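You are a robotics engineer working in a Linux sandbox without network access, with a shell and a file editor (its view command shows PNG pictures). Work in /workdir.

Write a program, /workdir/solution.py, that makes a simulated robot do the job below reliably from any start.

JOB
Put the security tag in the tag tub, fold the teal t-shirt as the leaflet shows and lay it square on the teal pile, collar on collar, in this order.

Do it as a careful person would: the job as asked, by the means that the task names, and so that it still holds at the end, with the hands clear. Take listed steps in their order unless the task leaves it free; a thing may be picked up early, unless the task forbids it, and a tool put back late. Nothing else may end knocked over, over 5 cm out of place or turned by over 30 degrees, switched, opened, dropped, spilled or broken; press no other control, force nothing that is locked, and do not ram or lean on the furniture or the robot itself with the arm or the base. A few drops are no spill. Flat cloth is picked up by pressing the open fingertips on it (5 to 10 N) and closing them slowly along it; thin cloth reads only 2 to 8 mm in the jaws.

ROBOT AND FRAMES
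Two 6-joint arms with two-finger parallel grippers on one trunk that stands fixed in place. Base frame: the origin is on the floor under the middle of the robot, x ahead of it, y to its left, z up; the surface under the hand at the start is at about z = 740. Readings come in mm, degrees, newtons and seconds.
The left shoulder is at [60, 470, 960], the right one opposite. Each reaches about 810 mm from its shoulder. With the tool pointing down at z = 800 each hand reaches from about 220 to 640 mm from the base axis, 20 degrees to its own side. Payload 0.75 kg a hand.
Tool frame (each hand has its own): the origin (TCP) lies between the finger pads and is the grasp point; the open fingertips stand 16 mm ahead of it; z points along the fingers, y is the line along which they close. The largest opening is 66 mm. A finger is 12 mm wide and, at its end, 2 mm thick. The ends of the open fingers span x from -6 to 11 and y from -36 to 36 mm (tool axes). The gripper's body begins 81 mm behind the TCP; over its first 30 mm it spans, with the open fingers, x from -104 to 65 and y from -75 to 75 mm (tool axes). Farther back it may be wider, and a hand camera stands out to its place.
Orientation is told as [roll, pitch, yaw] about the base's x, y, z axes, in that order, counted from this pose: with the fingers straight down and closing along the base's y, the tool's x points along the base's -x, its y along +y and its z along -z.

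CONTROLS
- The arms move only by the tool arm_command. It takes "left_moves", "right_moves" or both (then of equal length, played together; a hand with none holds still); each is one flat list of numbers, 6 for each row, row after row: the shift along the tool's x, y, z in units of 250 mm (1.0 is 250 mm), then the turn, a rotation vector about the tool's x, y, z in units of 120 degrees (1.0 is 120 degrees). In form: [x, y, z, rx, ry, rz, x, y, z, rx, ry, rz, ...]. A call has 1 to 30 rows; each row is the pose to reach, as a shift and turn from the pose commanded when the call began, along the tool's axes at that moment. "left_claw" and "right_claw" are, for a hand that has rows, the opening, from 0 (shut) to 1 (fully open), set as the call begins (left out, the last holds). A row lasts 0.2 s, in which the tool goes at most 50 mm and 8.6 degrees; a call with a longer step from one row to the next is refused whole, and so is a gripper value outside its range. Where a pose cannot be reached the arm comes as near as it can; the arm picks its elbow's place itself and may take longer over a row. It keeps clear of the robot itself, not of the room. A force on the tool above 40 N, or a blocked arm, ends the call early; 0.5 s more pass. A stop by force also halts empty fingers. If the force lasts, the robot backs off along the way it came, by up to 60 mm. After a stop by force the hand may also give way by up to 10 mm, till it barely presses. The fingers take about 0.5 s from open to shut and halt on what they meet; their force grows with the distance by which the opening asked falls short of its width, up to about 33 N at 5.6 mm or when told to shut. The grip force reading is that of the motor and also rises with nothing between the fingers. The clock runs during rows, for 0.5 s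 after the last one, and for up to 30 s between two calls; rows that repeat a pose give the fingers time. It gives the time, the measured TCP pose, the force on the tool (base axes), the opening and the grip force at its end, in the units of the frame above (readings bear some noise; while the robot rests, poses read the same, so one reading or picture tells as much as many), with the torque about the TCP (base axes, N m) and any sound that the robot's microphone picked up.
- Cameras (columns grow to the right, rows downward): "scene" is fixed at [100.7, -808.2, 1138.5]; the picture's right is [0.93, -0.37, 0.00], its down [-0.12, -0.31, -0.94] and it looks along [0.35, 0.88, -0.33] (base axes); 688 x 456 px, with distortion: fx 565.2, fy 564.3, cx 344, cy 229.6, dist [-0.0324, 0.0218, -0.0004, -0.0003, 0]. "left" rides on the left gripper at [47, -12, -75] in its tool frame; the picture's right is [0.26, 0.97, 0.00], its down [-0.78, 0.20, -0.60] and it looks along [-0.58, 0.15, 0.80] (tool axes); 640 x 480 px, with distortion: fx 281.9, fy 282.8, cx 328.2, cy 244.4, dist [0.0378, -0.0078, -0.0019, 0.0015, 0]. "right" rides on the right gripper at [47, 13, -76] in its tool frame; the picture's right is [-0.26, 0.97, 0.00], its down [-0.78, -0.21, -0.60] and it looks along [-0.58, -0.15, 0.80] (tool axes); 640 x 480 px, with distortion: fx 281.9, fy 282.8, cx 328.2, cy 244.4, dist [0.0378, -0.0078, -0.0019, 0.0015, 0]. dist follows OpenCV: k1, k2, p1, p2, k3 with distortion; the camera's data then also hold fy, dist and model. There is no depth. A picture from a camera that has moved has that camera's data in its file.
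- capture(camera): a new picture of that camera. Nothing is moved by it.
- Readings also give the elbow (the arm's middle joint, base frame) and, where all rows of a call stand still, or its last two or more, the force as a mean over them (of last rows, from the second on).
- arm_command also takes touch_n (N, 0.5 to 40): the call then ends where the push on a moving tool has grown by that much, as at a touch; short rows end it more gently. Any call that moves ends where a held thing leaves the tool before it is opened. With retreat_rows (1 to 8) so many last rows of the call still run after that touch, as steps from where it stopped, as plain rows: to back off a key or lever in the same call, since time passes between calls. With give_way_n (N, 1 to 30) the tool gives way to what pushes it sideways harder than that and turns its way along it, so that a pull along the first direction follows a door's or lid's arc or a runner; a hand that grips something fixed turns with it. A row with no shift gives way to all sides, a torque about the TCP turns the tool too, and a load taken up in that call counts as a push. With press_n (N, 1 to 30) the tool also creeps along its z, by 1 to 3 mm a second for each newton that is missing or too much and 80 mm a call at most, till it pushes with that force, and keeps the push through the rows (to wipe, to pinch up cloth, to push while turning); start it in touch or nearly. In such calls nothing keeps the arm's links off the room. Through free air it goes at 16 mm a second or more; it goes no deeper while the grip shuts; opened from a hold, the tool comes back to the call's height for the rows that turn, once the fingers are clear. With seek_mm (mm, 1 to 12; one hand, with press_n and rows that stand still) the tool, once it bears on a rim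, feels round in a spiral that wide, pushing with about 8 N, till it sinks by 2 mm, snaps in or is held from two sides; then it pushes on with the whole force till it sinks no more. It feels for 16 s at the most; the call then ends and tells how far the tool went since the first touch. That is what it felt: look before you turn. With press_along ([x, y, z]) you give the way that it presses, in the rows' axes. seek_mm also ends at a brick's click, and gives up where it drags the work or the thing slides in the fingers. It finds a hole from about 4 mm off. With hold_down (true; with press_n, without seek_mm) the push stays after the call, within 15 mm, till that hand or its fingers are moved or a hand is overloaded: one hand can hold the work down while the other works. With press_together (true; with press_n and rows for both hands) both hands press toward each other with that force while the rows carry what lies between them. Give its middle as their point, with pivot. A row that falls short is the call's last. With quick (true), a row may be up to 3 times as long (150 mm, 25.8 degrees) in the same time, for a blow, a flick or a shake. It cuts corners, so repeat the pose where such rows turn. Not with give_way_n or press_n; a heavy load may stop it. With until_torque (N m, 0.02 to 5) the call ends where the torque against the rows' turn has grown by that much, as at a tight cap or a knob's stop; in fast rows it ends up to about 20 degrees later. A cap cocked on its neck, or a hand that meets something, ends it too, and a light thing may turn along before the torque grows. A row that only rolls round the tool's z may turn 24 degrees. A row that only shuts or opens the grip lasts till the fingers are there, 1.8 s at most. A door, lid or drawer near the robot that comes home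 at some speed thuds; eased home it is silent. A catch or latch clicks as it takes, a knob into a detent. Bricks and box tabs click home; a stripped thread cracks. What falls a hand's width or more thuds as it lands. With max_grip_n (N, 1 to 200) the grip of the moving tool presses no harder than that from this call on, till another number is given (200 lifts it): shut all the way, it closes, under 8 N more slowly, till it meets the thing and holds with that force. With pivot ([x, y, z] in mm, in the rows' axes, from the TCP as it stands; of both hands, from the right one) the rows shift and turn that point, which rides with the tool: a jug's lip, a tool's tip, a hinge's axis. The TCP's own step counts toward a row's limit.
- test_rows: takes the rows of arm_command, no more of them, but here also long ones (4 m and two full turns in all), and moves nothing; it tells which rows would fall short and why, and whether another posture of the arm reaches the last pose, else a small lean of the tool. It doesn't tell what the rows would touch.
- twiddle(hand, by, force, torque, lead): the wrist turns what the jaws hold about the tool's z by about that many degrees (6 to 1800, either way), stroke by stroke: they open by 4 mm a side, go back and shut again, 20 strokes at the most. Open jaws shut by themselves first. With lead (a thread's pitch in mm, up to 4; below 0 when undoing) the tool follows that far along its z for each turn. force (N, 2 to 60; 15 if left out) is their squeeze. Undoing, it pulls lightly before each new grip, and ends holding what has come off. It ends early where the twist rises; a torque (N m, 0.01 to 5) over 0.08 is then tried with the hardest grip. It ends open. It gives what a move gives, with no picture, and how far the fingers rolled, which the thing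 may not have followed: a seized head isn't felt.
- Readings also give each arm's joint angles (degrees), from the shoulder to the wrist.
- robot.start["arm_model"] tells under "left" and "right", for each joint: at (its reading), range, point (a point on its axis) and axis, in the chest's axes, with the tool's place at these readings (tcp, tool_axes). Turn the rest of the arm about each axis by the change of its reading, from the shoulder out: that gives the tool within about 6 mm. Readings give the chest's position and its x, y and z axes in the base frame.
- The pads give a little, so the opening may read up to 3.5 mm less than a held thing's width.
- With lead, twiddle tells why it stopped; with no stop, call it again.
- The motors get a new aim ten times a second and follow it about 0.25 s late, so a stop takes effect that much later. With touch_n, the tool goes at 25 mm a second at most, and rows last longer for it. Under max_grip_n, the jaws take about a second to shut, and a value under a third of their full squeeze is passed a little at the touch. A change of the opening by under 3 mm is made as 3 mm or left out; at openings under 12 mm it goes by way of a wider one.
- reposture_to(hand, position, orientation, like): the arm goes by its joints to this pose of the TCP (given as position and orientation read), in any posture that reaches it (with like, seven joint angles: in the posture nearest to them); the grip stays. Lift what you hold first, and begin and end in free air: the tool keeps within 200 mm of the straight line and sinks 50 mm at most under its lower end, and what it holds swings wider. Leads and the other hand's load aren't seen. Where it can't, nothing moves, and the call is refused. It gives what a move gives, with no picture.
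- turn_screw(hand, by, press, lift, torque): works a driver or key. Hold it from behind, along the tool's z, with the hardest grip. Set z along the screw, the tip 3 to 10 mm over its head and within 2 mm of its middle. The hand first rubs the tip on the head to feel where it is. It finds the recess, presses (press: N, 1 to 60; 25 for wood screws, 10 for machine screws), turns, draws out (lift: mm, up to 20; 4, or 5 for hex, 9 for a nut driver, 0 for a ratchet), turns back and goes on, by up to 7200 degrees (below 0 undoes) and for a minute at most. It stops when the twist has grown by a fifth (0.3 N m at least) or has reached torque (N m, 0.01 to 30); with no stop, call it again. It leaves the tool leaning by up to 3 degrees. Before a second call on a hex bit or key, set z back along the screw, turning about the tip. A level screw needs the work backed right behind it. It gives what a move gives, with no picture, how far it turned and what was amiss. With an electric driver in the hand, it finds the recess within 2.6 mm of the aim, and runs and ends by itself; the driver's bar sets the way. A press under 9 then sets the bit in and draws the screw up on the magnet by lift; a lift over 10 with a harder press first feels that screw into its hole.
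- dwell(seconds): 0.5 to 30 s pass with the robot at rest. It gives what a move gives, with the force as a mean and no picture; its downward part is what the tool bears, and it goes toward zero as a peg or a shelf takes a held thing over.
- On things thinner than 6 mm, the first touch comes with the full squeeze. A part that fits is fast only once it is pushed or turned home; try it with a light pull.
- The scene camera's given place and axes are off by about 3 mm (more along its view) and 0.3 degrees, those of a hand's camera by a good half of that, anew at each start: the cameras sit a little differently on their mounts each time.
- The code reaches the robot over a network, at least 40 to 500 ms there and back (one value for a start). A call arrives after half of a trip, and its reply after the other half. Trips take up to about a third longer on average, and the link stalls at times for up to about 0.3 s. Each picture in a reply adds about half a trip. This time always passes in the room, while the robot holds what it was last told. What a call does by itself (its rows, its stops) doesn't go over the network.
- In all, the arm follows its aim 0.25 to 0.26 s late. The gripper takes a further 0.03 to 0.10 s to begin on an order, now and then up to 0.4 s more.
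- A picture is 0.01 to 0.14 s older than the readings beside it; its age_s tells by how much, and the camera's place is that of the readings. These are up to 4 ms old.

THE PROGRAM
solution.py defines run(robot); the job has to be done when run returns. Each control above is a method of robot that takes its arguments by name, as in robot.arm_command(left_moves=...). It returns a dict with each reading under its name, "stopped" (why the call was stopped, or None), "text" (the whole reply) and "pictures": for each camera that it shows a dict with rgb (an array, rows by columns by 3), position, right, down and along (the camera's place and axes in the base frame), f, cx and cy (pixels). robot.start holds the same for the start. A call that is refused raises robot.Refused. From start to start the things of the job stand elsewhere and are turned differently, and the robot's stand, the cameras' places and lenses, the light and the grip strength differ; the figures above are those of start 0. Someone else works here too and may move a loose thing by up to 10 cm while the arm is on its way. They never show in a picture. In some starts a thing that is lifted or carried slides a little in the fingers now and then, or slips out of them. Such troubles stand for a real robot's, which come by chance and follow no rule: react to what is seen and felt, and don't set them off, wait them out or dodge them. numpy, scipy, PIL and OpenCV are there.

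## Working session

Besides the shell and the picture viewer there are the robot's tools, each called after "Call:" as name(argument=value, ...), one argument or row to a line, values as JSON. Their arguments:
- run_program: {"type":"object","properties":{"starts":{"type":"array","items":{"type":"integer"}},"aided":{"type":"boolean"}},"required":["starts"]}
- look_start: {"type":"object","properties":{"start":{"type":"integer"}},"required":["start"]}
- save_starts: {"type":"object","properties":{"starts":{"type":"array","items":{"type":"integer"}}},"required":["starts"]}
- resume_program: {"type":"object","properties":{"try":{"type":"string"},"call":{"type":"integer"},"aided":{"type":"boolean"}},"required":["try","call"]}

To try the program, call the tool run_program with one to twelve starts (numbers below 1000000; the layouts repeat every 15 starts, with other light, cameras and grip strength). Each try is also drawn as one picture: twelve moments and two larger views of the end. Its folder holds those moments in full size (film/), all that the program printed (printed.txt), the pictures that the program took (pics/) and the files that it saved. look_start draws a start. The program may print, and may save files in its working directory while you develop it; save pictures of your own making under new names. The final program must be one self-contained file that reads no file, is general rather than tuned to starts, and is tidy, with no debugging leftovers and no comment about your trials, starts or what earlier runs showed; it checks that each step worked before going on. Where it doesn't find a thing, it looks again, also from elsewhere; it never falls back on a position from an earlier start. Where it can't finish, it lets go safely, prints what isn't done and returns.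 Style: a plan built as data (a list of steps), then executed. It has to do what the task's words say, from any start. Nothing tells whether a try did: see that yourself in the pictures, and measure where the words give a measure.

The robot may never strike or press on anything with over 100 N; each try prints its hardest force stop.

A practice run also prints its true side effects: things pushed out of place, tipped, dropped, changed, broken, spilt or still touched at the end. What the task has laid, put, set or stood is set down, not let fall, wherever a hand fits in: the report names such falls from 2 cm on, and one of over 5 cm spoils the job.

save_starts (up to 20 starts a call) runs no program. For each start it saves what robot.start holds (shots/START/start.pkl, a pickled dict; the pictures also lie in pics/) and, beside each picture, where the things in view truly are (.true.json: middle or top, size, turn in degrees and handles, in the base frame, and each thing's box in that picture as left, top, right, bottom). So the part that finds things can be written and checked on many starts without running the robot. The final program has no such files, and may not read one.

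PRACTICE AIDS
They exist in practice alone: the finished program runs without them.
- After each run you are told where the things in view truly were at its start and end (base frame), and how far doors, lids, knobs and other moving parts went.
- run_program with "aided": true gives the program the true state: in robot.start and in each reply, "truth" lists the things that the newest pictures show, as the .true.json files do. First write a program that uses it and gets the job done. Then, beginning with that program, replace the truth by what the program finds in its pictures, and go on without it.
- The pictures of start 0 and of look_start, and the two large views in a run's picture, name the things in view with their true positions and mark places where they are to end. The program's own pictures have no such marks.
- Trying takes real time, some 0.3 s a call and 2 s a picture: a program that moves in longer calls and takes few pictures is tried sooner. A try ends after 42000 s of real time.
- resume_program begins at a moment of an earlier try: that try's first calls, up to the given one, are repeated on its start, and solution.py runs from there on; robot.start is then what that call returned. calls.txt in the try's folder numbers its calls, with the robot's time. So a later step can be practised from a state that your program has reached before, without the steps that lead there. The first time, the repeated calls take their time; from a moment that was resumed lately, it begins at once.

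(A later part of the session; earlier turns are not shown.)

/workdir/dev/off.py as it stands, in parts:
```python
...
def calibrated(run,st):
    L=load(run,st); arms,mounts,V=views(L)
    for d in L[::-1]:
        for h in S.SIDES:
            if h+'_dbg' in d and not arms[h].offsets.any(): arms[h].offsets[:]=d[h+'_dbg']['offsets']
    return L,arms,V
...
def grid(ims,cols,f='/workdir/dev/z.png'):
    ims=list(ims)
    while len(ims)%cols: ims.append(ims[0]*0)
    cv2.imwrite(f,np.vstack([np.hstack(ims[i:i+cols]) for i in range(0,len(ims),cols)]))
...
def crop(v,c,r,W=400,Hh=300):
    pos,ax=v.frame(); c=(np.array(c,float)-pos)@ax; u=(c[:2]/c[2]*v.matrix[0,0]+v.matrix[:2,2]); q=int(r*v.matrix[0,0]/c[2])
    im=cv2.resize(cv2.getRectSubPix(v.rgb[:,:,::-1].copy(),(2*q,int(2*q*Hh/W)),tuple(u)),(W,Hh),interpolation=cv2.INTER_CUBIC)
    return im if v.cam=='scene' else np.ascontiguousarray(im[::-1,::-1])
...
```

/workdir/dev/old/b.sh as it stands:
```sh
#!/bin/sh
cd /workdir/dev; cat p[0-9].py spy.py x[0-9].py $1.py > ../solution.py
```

Call:
resume_program(
  try="062_start417",
  call=109,
  aided=true,
)

```text
start 417: the program ran to its end; ended at 189 s after 3 calls; force stops 0; side effects: wj tee is still touched; picture: runs/064_start417/film.png
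truly, at the start (base frame, mm): security tag middle [410.0, 323.0, 751.0], turned 26.0 degrees; tag tub top [264.0, -344.0, 744.0], turned -95.0 degrees; teal t-shirt middle [431.0, 1.0, 744.0], its own corners (two of the hem, then the upper outer ends) [[221.0, 162.0, 745.0], [522.0, 23.0, 747.0], [551.0, -254.0, 743.0], [469.0, 242.0, 741.0]], the middle of its top edge [596.0, 8.0, 742.0], 75% lying open; tag tub middle [264.0, -344.0, 760.0], turned -95.0 degrees; folded teal t-shirt middle [482.0, -482.0, 792.0], turned -73.0 degrees; folded teal t-shirt middle [486.0, -475.0, 771.0], turned -72.0 degrees
truly, at the end (base frame, mm): security tag middle [260.0, -345.0, 755.0], turned 39.0 degrees; teal t-shirt middle [330.0, -23.0, 764.0], its own corners (two of the hem, then the upper outer ends) [[305.0, 29.0, 754.0], [358.0, 35.0, 750.0], [371.0, -4.0, 751.0], [357.0, 7.0, 776.0]], the middle of its top edge [354.0, 77.0, 815.0], 27% lying open
```

```bash
cd /workdir/dev && cat ../runs/06[34]_start417/notes.txt | cut -c1-700; cat > s26.py <<'E'
from off import *
ims=[]
for a in sys.argv[1:]:
    L,arms,V=calibrated(*map(int,a.split(':')))
    for v in V:
        ims.append(crop(v,(340,40,790),170,480,360) if v.cam=='scene' else cv2.resize(np.ascontiguousarray(v.rgb[::-1,::-1,::-1]),(480,360)))
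grid(ims,3)
E
python3 s26.py 63:417 64:417
```

```text
STATE 416 180.2
{'text': "time: 180.2\nleft_position: [271.3, 51.2, 785.8]\nleft_orientation: [1.3, -5.9, 178.4]\nleft_ft_force: [5.3, -10.6, -3.7]\nleft_wrist_torque: [0.12, 0.01, 0.07]\nleft_grip_width: 2.0\nleft_finger_force: 32.8\nleft_joint angles: [60.8, 38.0, 0.0, 87.7, 6.8, 56.4, -124.6]\nleft_elbow: [172.9, 268.1, 1160.0]\nright_position: [404.0, 34.7, 785.5]\nright_orientation: [16.7, 15.9, -3.7]\nright_ft_force: [0.0, 0.6, 3.9]\nright_wrist_torque: [-0.23, 0.02, -0.1]\nright_grip_width: 2.6\nright_finger_force: 33.1\nright_joint angles: [48.5, 66.1, 0.0, 34.9, 23.3, 76.1, 49.4]\nright_elbow: [258.1, -246.1, 1026.9]\nleft joints allow a turn about the tool's z of: [50.0, -300.0]\nright joints allo
left [ 273.9   41.7  775.1 -180.7   -6.3   -5.5]
right [399.9  36.5 768.5  -6.2 -14.3  16.9]
  1 capture {'camera': 'scene'}
    SHIRT [[305.0, 17.0, 753.0], [355.0, 29.0, 749.0], [371.0, -11.0, 748.0], [365.0, -21.0, 768.0]] neck [352.0, 10.0, 785.0] top 793.0 open 0.23
  2 capture {'camera': 'left'}
  3 capture {'camera': 'right'}
#### x
STATE 416 189.2
{'text': "time: 189.2\nleft_position: [273.1, 105.3, 856.0]\nleft_orientation: [1.8, -5.8, 178.2]\nleft_ft_force: [-0.2, -0.1, -4.9]\nleft_wrist_torque: [-0.15, -0.03, -0.04]\nleft_grip_width: 22.1\nleft_finger_force: 0.1\nleft_joint angles: [57.0, 23.2, 0.0, 98.5, 6.6, 60.3, -128.2]\nleft_elbow: [153.9, 325.1, 1212.0]\nright_position: [407.2, 83.2, 841.1]\nright_orientation: [27.9, 10.9, -4.2]\nright_ft_force: [17.0, 19.8, -2.6]\nright_wrist_torque: [-0.13, 0.07, -0.07]\nright_grip_width: 22.4\nright_finger_force: 0.0\nright_joint angles: [50.7, 61.9, 0.0, 34.7, 26.1, 67.4, 50.8]\nright_elbow: [245.1, -243.1, 1048.9]\nleft joints allow a turn about the tool's z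 of: [40.0, -300.0]\nright joi
left [ 274.5   96.   844.3 -181.1   -6.1   -6.1]
right [404.9  88.3 824.4  -7.   -7.9  27.8]
  1 capture {'camera': 'scene'}
    SHIRT [[305.0, 29.0, 754.0], [358.0, 35.0, 750.0], [371.0, -4.0, 751.0], [357.0, 7.0, 776.0]] neck [354.0, 76.0, 815.0] top 854.0 open 0.27
  2 capture {'camera': 'left'}
  3 capture {'camera': 'right'}
#### x
```

View /workdir/dev/z.png

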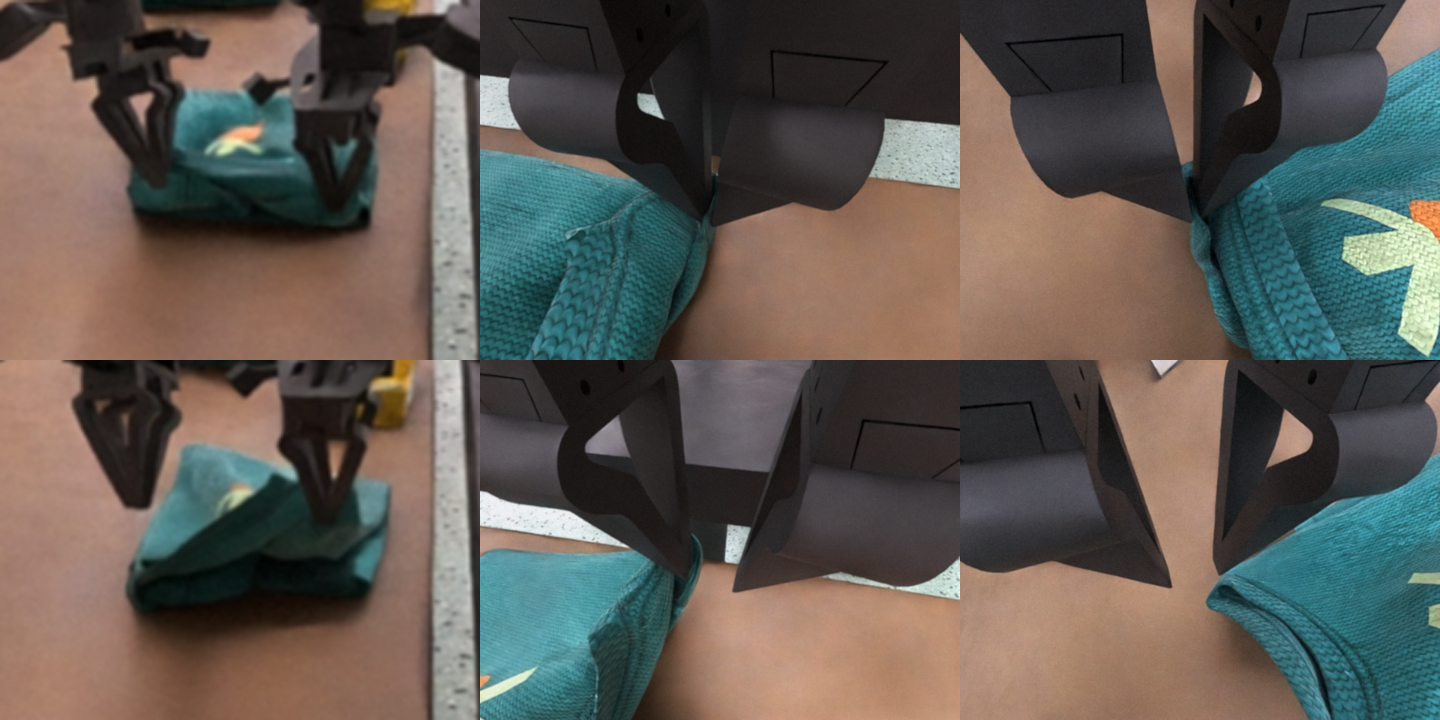

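```bash
cd /workdir/dev; cat f.sh; cat rb.sh; cat b.sh; ./f.sh; cmp ../solution.py final_062.py && echo same; wc -l p*.py ../solution.py
```

```text
#!/bin/sh
cd /workdir/dev; cat p[0-8].py | grep -v '#DEV$' > final.py; cp final.py ../solution.py
#!/bin/sh
cd /workdir/dev; (cat st.py r0.py $1.py; echo "KNOBS.update($2)") > e15.py; ./b.sh e15
#!/bin/sh
cd /workdir/dev; cat p0.py k.py p[1-9].py spy.py $1.py > ../solution.py
same
    18 p0.py
   248 p1.py
   290 p2.py
    89 p3.py
   113 p4.py
    83 p5.py
   199 p6.py
   229 p7.py
    75 p8.py
  1309 ../solution.py
  2653 total
```

```bash
cd /workdir/dev; cat p6.py; cat r17.py; cat mk4.py; head -c 1500 st.py
```

```text
# ---------------------------------------------------------------- folding

IN_FRONT = np.array([385.0, -45.0, -47.0])  # where both hands reach a shoulder and a corner of the hem
SPREAD = np.array([342.0, -10.0, -91.5])  # where the shirt comes to lie face down
COLLAR_X = 328.0  # where its collar then lies best for folding


def find_rumpled(cell, views, turns):
    cell.shirt = find(views, "teal", RUMPLED, 744, turns, cell.off_pile(), solid=False)
    require(cell.shirt, "the shirt is not to be seen")
    fit([cell.shirt], views, limits=(30, 20, 12, 8, 5))
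    note('   shirt', cell.shirt.pose, cell.shirt.support)  #DEV


def draw_in(cell):
    views = cell.look_from(LOOKOUTS[0])
    if cell.retries:
        views += cell.look_from(LOOKOUTS[1])
    find_rumpled(cell, views, range(-180, 180, 5))
    drag(cell, {"right": (-50, -100), "left": (-10, 125)}, cell.shirt.pose, IN_FRONT, TABLE + 5, 0, OPENING, {})


def see_shirt_in_front(cell):
    cell.views = cell.look_from({"left": way((290, 300), 1000, 0), "right": way((440, -70), 1000, 45)})
    tag('ov drag')  #DEV
    find_rumpled(cell, cell.views, range(-90, 0, 5))
    pose = cell.shirt.pose
    require(distance(pose, IN_FRONT) < 45 and abs(pose[2] - IN_FRONT[2]) < 20, "the shirt has not come along")


def spread(cell):
    """Hangs the shirt from one side, lays it out face down toward the robot and folds the held side in."""
    hands, opening = cell.hands, 36 + 4 * cell.retries
    top, hem = (Shape("teal", part, cell.shirt.pose, False) for part in (RUMPLED_TOP, RUMPLED_HEM))
    fit([top], cell.views, limits=(12, 8, 5))
    fit([hem], cell.views, limits=(15, 12, 8, 5))
    corner = placed(HEM_CORNER + 4 * heading(-34), hem.pose)
    grips = {"right": straddle(cell.arms["right"], placed(SHOULDER, top.pose), top.pose[2] + 195, opening, 60),
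             "left": straddle(cell.arms["left"], corner, min(hem.pose[2] - 100, -140), opening, 125, 5)}
    pinch(cell, grips, opening, 22)
    shoulder, corner = SHOULDER + (opening - 7) * heading(195), np.array([opening - 343.0, 150.0])
    y, (apart, lower) = -14 - shoulder[0], shoulder - corner
    hang, turn = TABLE + 248 + shoulder[1], grips["left"][3] + 88

    def stop(x, z, skew=0):
        return {"right": way((x + skew, y), z, 20), "left": way((x, y + apart), z - lower, -88)}

    hands.go({"right": way((480, -40), 870, 45), "left": way((390, 270), 890, 0.6 * turn - 88)},
             {"right": way((480, -55), 1000, 25), "left": way((460, 285), 1040, 0.2 * turn - 88)},
             stop(500, hang + 25), step=35)
    hands.go(stop(626, hang + 18), step=14, eased=True)
    hands.settle(SIDES)
    hands.stay(SIDES, 5)
    hands.go(stop(622, hang + 8), stop(594, hang - 15), stop(550, hang - 86), stop(485, hang - 116),
             stop(392, 890, 36), stop(358, 880, 37), step=25, eased=True)
    middle = pull_straight(cell)
    hands.go(*[{"right": way((middle["right"] + right, y), z, 20),
                "left": way((middle["left"] + left, y + apart - 1), z - share * lower, -88)}
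               for right, left, z, share in ((-62, -72, 800, 1), (-70, -74, 774, 0.5), (-61, -60, 760, 0))],
             step=15)
    stroke_out(cell, {"left": (10, TABLE + 14), "right": (-70, TABLE + 19)}, 44)


def pull_straight(cell):
    """Draws the half laid shirt to its place; gives the x of its middle line abreast of each hand."""
    hands, lying = cell.hands, Shape("teal", OPEN_SIDE[2:], SPREAD, False)
    abreast = {"left": (-290, 0), "right": (45, 0)}
    for pulls_left in (3, 2, 1, 0):
        fit([lying], cell.look("left", "right", "scene"), limits=(45, 30, 20, 12, 8, 5))
        pose = lying.pose if lying.support > 30 else SPREAD
        excess = {side: placed(spot, pose)[0] - placed(spot, SPREAD)[0] for side, spot in abreast.items()}
        note('   lying', lying.pose, lying.support, *excess.values()); tag('laid')  #DEV
        if max(excess.values()) < 6 or not pulls_left:
            return {side: placed(spot, pose)[0] for side, spot in abreast.items()}
        hands.go({side: hands.aim(side) - [np.clip(excess[side], 0, 30), 0, 0, 0, 0, 0] for side in SIDES}, step=12)


def see_half_folded(cell):
    cell.views = cell.look_from({"left": way((270, 270), 1090, 0), "right": way((270, -55), 1090, 0)})
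    peek(cell, 'ov half', 'scene')  #DEV
    found = find(cell.views, "teal", HALF_FOLDED, 744, range(-115, -65, 4), cell.off_pile(), solid=False, least=0.74)
    require(found, "the shirt does not lie spread out")
    cell.shirt = Shape("teal", OPEN_SIDE, found.pose, False)
    fit([cell.shirt], cell.views, limits=(30, 20, 12, 8, 5))


def straighten(cell):
    """Swings the shirt about its hem if the collar lies too near the table's edge, or too far from it."""
    pose = cell.shirt.pose
    askew = COLLAR_X - placed((100, 0), pose)[0]
    note('   askew', askew, pose)  #DEV
    if abs(askew) > 15:
        drag(cell, {"right": (0, 110)}, pose, pose + askew * np.array([0.75, 0, 0.14]), TABLE + 3, 0, OPENING, {})


def fold_far_side(cell):
    """Folds the far side in by its hem and the tip of its sleeve, and that tip back again."""
    hands, pose, opening = cell.hands, cell.shirt.pose, 40 + 4 * cell.retries
    points = within(silhouette(cell.views, TABLE + 5, cell.pile), pose)
    near = np.array([extent(points, 1, -1, *lane) for lane in ((-315, -265), (20, 70))])
    far = np.array([np.clip(181 - near[0], 80, 100), 82])
    sleeve = farthest(points, 85) + np.arange(8, 60, 4)[:, None] * heading(-59)
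    tip = sleeve[np.argmax(distance(placed(sleeve, pose), cell.arms["right"].shoulder) < 725)]
    corner = farthest(points, 135)
    edge = np.array([corner[0] + 20, extent(points, 1, 1, corner[0] + 10, corner[0] + 40)])
    note('   half', pose, cell.shirt.support, 'near', near, 'tip', tip, 'corner', corner)  #DEV
    grips = {"right": straddle(cell.arms["right"], placed(tip, pose), pose[2] + 235, opening, 55),
             "left": straddle(cell.arms["left"], placed(edge, pose), pose[2] - 90, opening, -90)}
    pinch(cell, grips, opening, 15)
    pose = pose + np.r_[20 * heading(pose[2] + 85), 0]  # closing fingers draw the whole shirt toward them
    routes = {}
    for side, start, inward, turn in (("right", tip, 235, 50), ("left", edge, -90, 0)):
        u, v = start + (opening - 7) * heading(inward)
        crease, slope = np.interp(u, [-290, 45], far), (far[1] - far[0]) / 335
        mirrored = (u + 2 * (v - crease) * slope, 2 * crease - v + 10)
        routes[side] = gable(grips[side], way(placed(mirrored, pose), TABLE + 22, grips[side][3] + turn))
    hands.follow(routes, step=20)
    back = np.r_[64 * heading(pose[2] + 90), 3, -20, 0, 0]
    hands.go({"right": raised(hands.aim("right") + back / 2, 22)}, {"right": hands.aim("right") + back}, step=20)
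    stroke_out(cell, {"left": (pose[2] - 90, TABLE + 16), "right": (pose[2] + 90, TABLE + 24)}, 42)


def see_strip(cell):
    views = cell.look_from({"left": way((280, 270), 1090, 0), "right": way((280, -55), 1090, 0)})
    peek(cell, 'ov strip', 'scene')  #DEV
    outline = silhouette(views, TABLE + 8, cell.pile)
    cell.folded = strip = Folded(*oblong(outline, cell.shirt.pose[2]), outline)
    note('   strip', *strip[:3])  #DEV
    require(380 < strip.length < 460 and np.ptp(within(outline, strip.pose)[:, 1]) < 260,
            "the sides of the shirt are not folded in")


def halve(cell):
    """Lifts the strip by its shoulders and turns the chest over onto the hem, so that it lies face up."""
    hands, (pose, length, _, outline), opening = cell.hands, cell.folded, 46 + 4 * cell.retries
    points = within(outline, pose)
    edges = {side: sign * extent(points, 1, sign, length / 2 - 80, length / 2 - 30)
             for side, sign in (("left", -1), ("right", 1))}
    grips = {}
    for side, yaw, lean in (("left", -90, -3), ("right", 90, -15)):
        v = edges[side] - np.copysign(18, edges[side])
        top = extent(points, 0, 1, v - 6, v + 6)
        grips[side] = way(placed((top + 4 - opening / 2, v), pose), TABLE + 5, pose[2] + yaw, (lean, 0))
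    hands.go({"left": way((grips["left"][0], 90), 950, -180), "right": way((grips["right"][0], -170), 950, 0)})
    held = {side: within(point, pose) for side, point in pinch(cell, grips, opening, 15).items()}
    middle = (held["left"] + held["right"]) / 2
    note('   held', held, edges)  #DEV

    def stop(ahead, height, slope, aside=0.0):
        """The hands above the strip's line, with the cloth between them at a slope."""
        waypoints = {}
        for side, grip in grips.items():
            u, v = held[side] - middle
            place = middle + [ahead + u * heading(slope)[0], aside + v + np.copysign(2, v)]
            point = np.r_[placed(place, pose), TABLE + height + u * heading(slope)[1], grip[3:]]
            waypoints[side] = cell.arms[side].within_reach(point, -90 if side == "left" else 90)
        return waypoints

    # The strip is drawn along till the right hand can reach over its hem.
    far = max((ahead for ahead in range(0, 200, 4)
               if distance(placed(held["left"] + (ahead, 0), pose), cell.arms["left"].shoulder) < 735), default=0)
    hands.go(stop(0.4 * far, 70, 20), stop(far, 210, 55), step=20, eased=True)
    peek(cell, 'drawn', 'scene')  #DEV
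    hands.go(stop(far - 85, 195, 95), step=18, eased=True)
    points = within(silhouette(cell.look("right"), TABLE + 6, cell.pile), pose)
    peek(cell, 'chest up', 'scene')  #DEV
    hem = -extent(points, 0, -1, edges["right"] - 55, edges["right"] - 15)
    aside = extent(points, 1, 1, hem + 15, hem + 75) - extent(within(outline, pose), 1, 1, -195, -135)
    aside = np.clip(aside, -25, 25)
    end = np.clip(hem - middle[0], far - 315, far - 220) + opening - 62
    note('   hem', hem, far, hem - middle[0] - far, 'aside', aside, 'end', end)  #DEV
    hands.go(stop(end + 165, 185, 100, 0.6 * aside), stop(end + 70, 95, 150, aside), step=18, eased=True)
    hands.settle(SIDES)
    hands.go(stop(end + 22, 50, 168, aside), stop(end, 28, 180, aside), step=16)
    peek(cell, 'chest down', 'scene')  #DEV
    stroke_out(cell, {"left": (pose[2] + 180, TABLE + 25), "right": (pose[2] + 180, TABLE + 32)},
               opening + 5, 22)
    hands.go({"left": hands.aim("left") + [10, 170, 90, 0, 0, 0], "right": way((440, -120), 940, 0, (-14, 0))})


def measure_packet(cell, views):
    """The folded shirt on the table, from its fold to the tips of its collar."""
    outline = silhouette(views, TABLE + 12, cell.pile)
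    pose, _, widths = oblong(outline, wrap(cell.folded.pose[2], 60, 180))
    points = within(outline, pose)
    front = np.mean([extent(points, 0, 1, *lane) for lane in ((-72, -44), (44, 72))])
    back = extent(points, 0, -1, -60, 60)
    pose[:2] = placed(((front - back) / 2, 0), pose)
    cell.folded = Folded(pose, front + back, widths, outline)
    note('   packet', *cell.folded[:3], area(views, "orange", placed(rounded_box(140, 100, 8, [(765, 0)]), pose)))  #DEV
    require(180 < front + back < 280 and 140 < widths.mean() < 240, "the folded shirt has not the right size")


def see_packet(cell):
    cell.views = cell.look_from({"left": way((280, 130), 1090, 0), "right": way((280, -200), 1090, 0)})
    peek(cell, 'ov packet', 'scene')  #DEV
    measure_packet(cell, cell.views)
def trial(cell):
    note({k: v for k, v in cell.robot.start.items() if 'grip' in k or 'force' in k or k == 'text'})
    for h in SIDES: note(h, cell.hands.aim(h))
    peek(cell, 'x', 'scene', 'left', 'right')
"""mk4.py RUN:START ... : state at the look at the strip (final-build tries)"""
from m1 import *
D={}
for a in sys.argv[1:]:
    run,st=map(int,a.split(':')); cell,P,view=load(run,st)
    k=next(i for i in range(20,len(P)) if P[i][1]=='right' and P[i-1][1]=='right' and P[i-2][1]=='left' and 990<P[i][2]['position'][2]<1075 and P[i][2]['position'][1]>-250 and P[i-1][2]['position'][2]>1150 and P[i-1][2]['position'][1]>-100)
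    lines=open(f'/workdir/runs/{run:03d}_start{st}/calls.txt').read().split('\n'); caps=[int(l.split()[0]) for l in lines if 'capture' in l]
    n=caps[k-5]-1; t=float(lines[n-1].split()[1])
    D[st]=dict(t=t,off={h:a.offsets.round(3).tolist() for h,a in cell.arms.items()},mounts={h:m.round(3).tolist() for h,m in cell.mounts.items()},pile=cell.pile.pose.round(1).tolist(),tub=cell.tub.pose.round(1).tolist()); print(run,st,'strip look',n,t,'chest up',caps[k-3],P[k][0])
    o=S.silhouette([view(*q) for q in P[k-2:k]],748,cell.pile); pose,L,W=S.oblong(o,-90); pts=S.within(o,pose); er=S.extent(pts,1,1,L/2-80,L/2-30)
    q=S.within(S.silhouette([view(*P[k])],746,cell.pile),pose); hem=-S.extent(q,0,-1,er-55,er-15); print('  strip',pose,L,W,'hem',hem,S.placed((hem,er-35),pose)); print('  ',lines[caps[k-3]-1:caps[k-3]+7])
open('st.py','w').write('STATES = '+repr(D)+'\n')
STATES = {417: {'t': 150.6, 'off': {'left': [-1.242, -0.238, 0.12, 3.504, -0.682, -0.155], 'right': [-0.02, -0.126, 0.32, 0.934, -0.815, -2.421]}, 'mounts': {'left': [0.577, -0.138, -0.829, -0.002, 0.028, 0.014], 'right': [-0.13, 0.809, -0.345, -0.074, 0.057, 0.033], 'scene': [-0.962, 1.175, 0.356, -0.347, -0.018, -0.101]}, 'pile': [479.7, -477.5, 16.4], 'tub': [263.1, -339.0, -95.0]}, 416: {'t': 160.0, 'off': {'left': [1.04, -1.01, 1.011, -3.447, -3.252, 2.447], 'right': [0.035, 0.193, -0.148, -0.712, 0.584, 0.432]}, 'mounts': {'left': [0.444, -1.199, -2.452, 0.1, -0.02, -0.009], 'right': [1.58, 0.927, 1.594, -0.02, 0.15, 0.096], 'scene': [-2.248, -2.469, 1.128, 0.093, -0.206, -0.105]}, 'pile': [433.0, -312.2, -0.6], 'tub': [237.5, -291.1, -91.2]}, 411: {'t': 144.8, 'off': {'left': [0.588, -0.335, 0.12, -2.328, -0.37, 3.306], 'right': [-0.212, 0.08, 0.159, 0.771, -0.853, -3.315]}, 'mounts': {'left': [1.322, 0.043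, -1.241, -0.122, 0.065, 0.05], 'right': [-0.337, 1.319, 0.815, -0.041, 0.054, 0.028], 'scene': [0.224, 1.249, 1.063, -0.351, 0.035, -0.127]}, 'pile': [490.6, -323.2, -3.3], 'tub': [281.0, -322.7, 76.7]}, 309: {'t': 127.9, 'off': {'left': [-0.421, -0.266, 0.328, 0.431, -1.488, 2.031], 'right': [0.357, 0.181, 0.083, -1.327, -0.103, -0.016]}, 'mounts': {'left': [-0.608, -0.147, -1.052, 0.02, -0.033, -0.009], 'right': [-0.365, 1.069, 0.611, -0.059, 0.033, 0.028], 'scene': [-0.765, -1.963, 2.904, -0.037, -0.079, 0.209]}, 'pile': [468.4, -371.4, 18.4], 'tub': [261.5, -350
```

```bash
cd /workdir/dev; cat p0.py p1.py
```

```text
"""Puts the security tag in its tub, folds the teal t-shirt and lays it on the teal pile."""
from collections import namedtuple

import cv2
import numpy as np
from scipy.linalg import block_diag

SIDES = ("left", "right")
TABLE = 740.0


class Trouble(Exception):
    """A step did not work."""


def require(condition, complaint):
    if not condition:
        raise Trouble(complaint)


# ---------------------------------------------------------------- geometry

def rotation(vector):
    """Matrix of a rotation vector given in degrees."""
    return cv2.Rodrigues(np.radians(np.asarray(vector, float)))[0]


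def rotation_vector(matrix):
    return np.degrees(cv2.Rodrigues(matrix)[0].ravel())


def about_y(angle):
    return rotation([0, angle, 0])


def about_z(angle):
    return rotation([0, 0, angle])


def heading(angle):
    return np.array([np.cos(np.radians(angle)), np.sin(np.radians(angle))])


def bearing(vector):
    return np.degrees(np.arctan2(vector[1], vector[0]))


def wrap(angle, middle=0.0, period=360.0):
    """The equivalent of an angle that is nearest to middle."""
    return (angle - middle + period / 2) % period - period / 2 + middle


def placed(points, pose):
    """Points of a thing's own frame, with the thing at pose (x, y, turn)."""
    points = np.array(points, float)
    points[..., :2] = points[..., :2] @ about_z(pose[2])[:2, :2].T + pose[:2]
    return points


def within(points, pose):
    """Points of the table, in the frame of a thing at pose."""
    return (np.asarray(points)[..., :2] - pose[:2]) @ about_z(pose[2])[:2, :2]


def distance(a, b):
    return np.linalg.norm(np.asarray(a)[..., :2] - np.asarray(b)[:2], axis=-1)


# ---------------------------------------------------------------- arms

DOWN = np.diag([-1.0, 1.0, -1.0])
UPPER_ARM, FOREARM, HAND, FINGERTIP, OPENING = 305.9, 300.0, 200.0, 16.0, 66.0
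JOINT_FRICTION = np.array([0.2, 0.5, 0.5, 0.1, 0.15, 0.27])  # degrees that each joint trails by


def way(xy, z, yaw, lean=(0.0, 0.0)):
    """A waypoint: fingertips, yaw, and the degrees that the fingers lean toward x and y."""
    return np.array([xy[0], xy[1], z, yaw, lean[0], lean[1]], float)


def raised(point, by):
    return point + [0, 0, by, 0, 0, 0]


def above(stop, by):
    return {side: raised(point, by) for side, point in stop.items()}


class Arm:
    """Kinematics of one arm, and what has been learnt about its errors."""

    def __init__(self, side, reading):
        self.side = side
        self.shoulder = np.array([60.0, 470.0 if side == "left" else -470.0, 960.0])
        self.offsets = np.zeros(6)  # true joint angles less those read
        self.play = np.zeros(6)  # from -1 to 1: the way that each joint last moved
        self.trim = np.zeros(6)  # shift and turn added to every command
        self.command = self.read(reading)
        self.aim = self.waypoint(reading)
        self.angles = self.joints(*self.command)

    def read(self, reading):
        roll, pitch, yaw = reading[self.side + "_orientation"]
        axes = about_z(yaw) @ about_y(pitch) @ rotation([roll, 0, 0]) @ DOWN
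        return np.array(reading[self.side + "_position"], float), axes

    def joints(self, position, axes):
        wrist = position - HAND * axes[:, 2] - self.shoulder
        span = np.linalg.norm(wrist)
        slope = np.arctan2(np.hypot(*wrist[:2]), wrist[2])
        corner = [np.arccos(min(1.0, (a * a + span * span - b * b) / (2 * a * span)))
                  for a, b in ((UPPER_ARM, FOREARM), (FOREARM, UPPER_ARM))]
        upper, fore = np.degrees([slope - corner[0], slope + corner[1]])
        m = (about_z(bearing(wrist)) @ about_y(fore)).T @ axes
        return np.array([bearing(wrist), upper, fore - upper, bearing(m[:2, 2]),
                         np.degrees(np.arccos(np.clip(m[2, 2], -1, 1))), bearing([-m[2, 0], m[2, 1]])])

    def pose(self, q):
        upper = about_z(q[0]) @ about_y(q[1])
        fore = upper @ about_y(q[2])
        axes = fore @ about_z(q[3]) @ about_y(q[4]) @ about_z(q[5])
        return self.shoulder + UPPER_ARM * upper[:, 2] + FOREARM * fore[:, 2] + HAND * axes[:, 2], axes

    def waypoint(self, reading):
        """Where the fingertips truly are."""
        position, axes = self.pose(self.joints(*self.read(reading)) + self.offsets)
        fingers = axes[:, 2]
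        lean = heading(bearing(fingers)) * np.degrees(np.arccos(np.clip(-fingers[2], -1, 1)))
        upright = rotation([-lean[1], lean[0], 0]) @ axes
        tip = position + FINGERTIP * fingers
        yaw = wrap(bearing(-upright[:2, 0]), bearing(tip - self.shoulder))
        return way(tip, tip[2], yaw, lean)

    def angles_at(self, point):
        """Joint readings that put the fingertips at a waypoint."""
        axes = rotation([point[5], -point[4], 0]) @ about_z(point[3]) @ DOWN
        return self.joints(point[:3] - FINGERTIP * axes[:, 2], axes) - self.offsets

    def offsets_prior(self):
        """Inverse covariance of the offsets: they turn the hand by degrees, yet shift it by little."""
        q = self.angles_at(way((400, self.shoulder[1] / 2), TABLE + 40, 0))
        shifts = np.array([self.pose(q + change)[0] - self.pose(q)[0] for change in np.eye(6)])
        return np.diag(np.array([1.0, 0.7, 0.7, 2.5, 2.0, 2.5]) ** -2) + shifts @ shifts.T / 2.5 ** 2

    def reaches(self, point):
        q = self.angles_at(point)
        return q[1] < 78 and q[2] > 24 and q[4] < 122

    def within_reach(self, point, direction=None):
        """The waypoint with the least lean added, outward if not told, that the arm needs."""
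        if self.reaches(point):
            return point
        if direction is None:
            direction = bearing(point[:3] - self.shoulder)
        lean = np.r_[0, 0, 0, 0, heading(direction)]
        enough = next((t for t in range(6, 61, 6) if self.reaches(point + t * lean)), None)
        if enough is None:
            raise Trouble(f"the {self.side} hand cannot reach {point[:3].round()}")
        for step in (3.0, 1.5, 0.75, 0.4):
            if self.reaches(point + (enough - step) * lean):
                enough -= step
        return point + enough * lean

    def leaning(self, point, direction, wanted):
        """The waypoint leaning toward a bearing by as much of wanted as keeps the wrist from straightening."""
        step = np.r_[0, 0, 0, 0, heading(direction)]
        for _ in range(int(wanted)):
            q = self.angles_at(point + step)
            if q[4] < 22 or abs(q[3]) > 80 or abs(q[5]) > 165:
                break
            point = point + step
        return point

    def lead(self, point):
        """The pose to command next so that the arm, for all its friction, gets to a waypoint."""
        q = self.angles_at(self.within_reach(point))
        self.play = np.clip(self.play + (q - self.angles) / 0.15, -1, 1)
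        self.angles, self.aim = q, point
        position, axes = self.pose(q + JOINT_FRICTION * self.play)
        return position + self.trim[:3], rotation(self.trim[3:]) @ axes

    def rows(self, poses):
        """The poses as rows of one call."""
        position, axes = self.command
        return [float(value) for p, a in poses
                for value in np.r_[axes.T @ (p - position) / 250, rotation_vector(axes.T @ a) / 120]]

    def miss(self, reading):
        """Shift and turn from where the hand rests to where it should."""
        (position, axes), (wanted, wanted_axes) = self.read(reading), self.pose(self.angles)
        return np.r_[wanted - position, rotation_vector(wanted_axes @ axes.T)]

    def resume(self, reading):
        """Takes the place where a call left the hand as the one that was commanded."""
        self.angles = self.joints(*self.read(reading))
        self.command = self.lead(self.waypoint(reading))


class Hands:
    """Moves both arms through waypoints."""

    def __init__(self, robot):
        self.robot = robot
        self.reading = dict(robot.start)
        self.arms = {side: Arm(side, robot.start) for side in SIDES}

    def aim(self, side):
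        return self.arms[side].aim.copy()

    def width(self, side):
        return self.reading[side + "_grip_width"]

    def holds(self, side):
        return self.width(side) > 0.8 and self.reading[side + "_finger_force"] > 8

    def upward_force(self, side):
        return self.reading[side + "_ft_force"][2]

    def send(self, paths, opening=None, **options):
        for side, poses in paths.items():
            options[side + "_moves"] = self.arms[side].rows(poses)
            if opening is not None:
                options[side + "_claw"] = (opening[side] if isinstance(opening, dict) else opening) / OPENING
        reply = self.robot.arm_command(**options)
        self.reading.update(reply)
        for side, poses in paths.items():
            self.arms[side].command = poses[-1]
        cut_short = reply["stopped"] or ("out of reach" in reply["text"] and "a pose is out of reach")
        if cut_short:
            for side in paths:
                self.arms[side].resume(reply)
            raise Trouble(f"a move ended early: {cut_short}")

    def follow(self, routes, step=42.0, eased=False, **options):
        """Plays routes of equally many waypoints together, in rows of at most step mm.

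        Eased, the hands take a second to start and to stop, so that hanging cloth does not swing.
        """
        legs = np.array([[self.arms[side].aim, *points] for side, points in routes.items()])
        change = np.diff(legs, axis=1)
        cuts = np.maximum(np.linalg.norm(change[..., :3], axis=2) / (2 if eased else 5),
                          np.linalg.norm(change[..., 3:], axis=2)).max(axis=0)
        fine = [legs[:, leg] + share * change[:, leg]
                for leg, count in enumerate(cuts) for share in np.linspace(0, 1, int(count) + 2)[1:]]
        poses = [[self.arms[side].lead(point) for side, point in zip(routes, points)] for points in fine]
        rows = [[self.arms[side].command for side in routes]]
        for done, (now, after) in enumerate(zip(poses, poses[1:])):
            limit = min(step, np.sqrt(0.8 * step * min(done, len(poses) - done))) if eased else step
            if any(np.linalg.norm(p - q) > limit or np.linalg.norm(rotation_vector(a.T @ b)) > 8
                   for (p, a), (q, b) in zip(rows[-1], after)):
                rows.append(now)
        rows.append(poses[-1])
        for first in range(1, len(rows), 30):
            self.send(dict(zip(routes, zip(*rows[first:first + 30]))), **options)

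    def go(self, *stops, **options):
        """Moves through stops, each of which gives a waypoint for the same hands."""
        self.follow({side: [stop[side] for stop in stops] for side in stops[0]}, **options)

    def stay(self, sides, rows=1, **options):
        self.send({side: [self.arms[side].command] * rows for side in sides}, **options)

    def settle(self, sides):
        """In free air: adds what the hands miss their aims by to the commands that follow."""
        for side in sides:
            self.arms[side].trim += self.arms[side].miss(self.reading)
```

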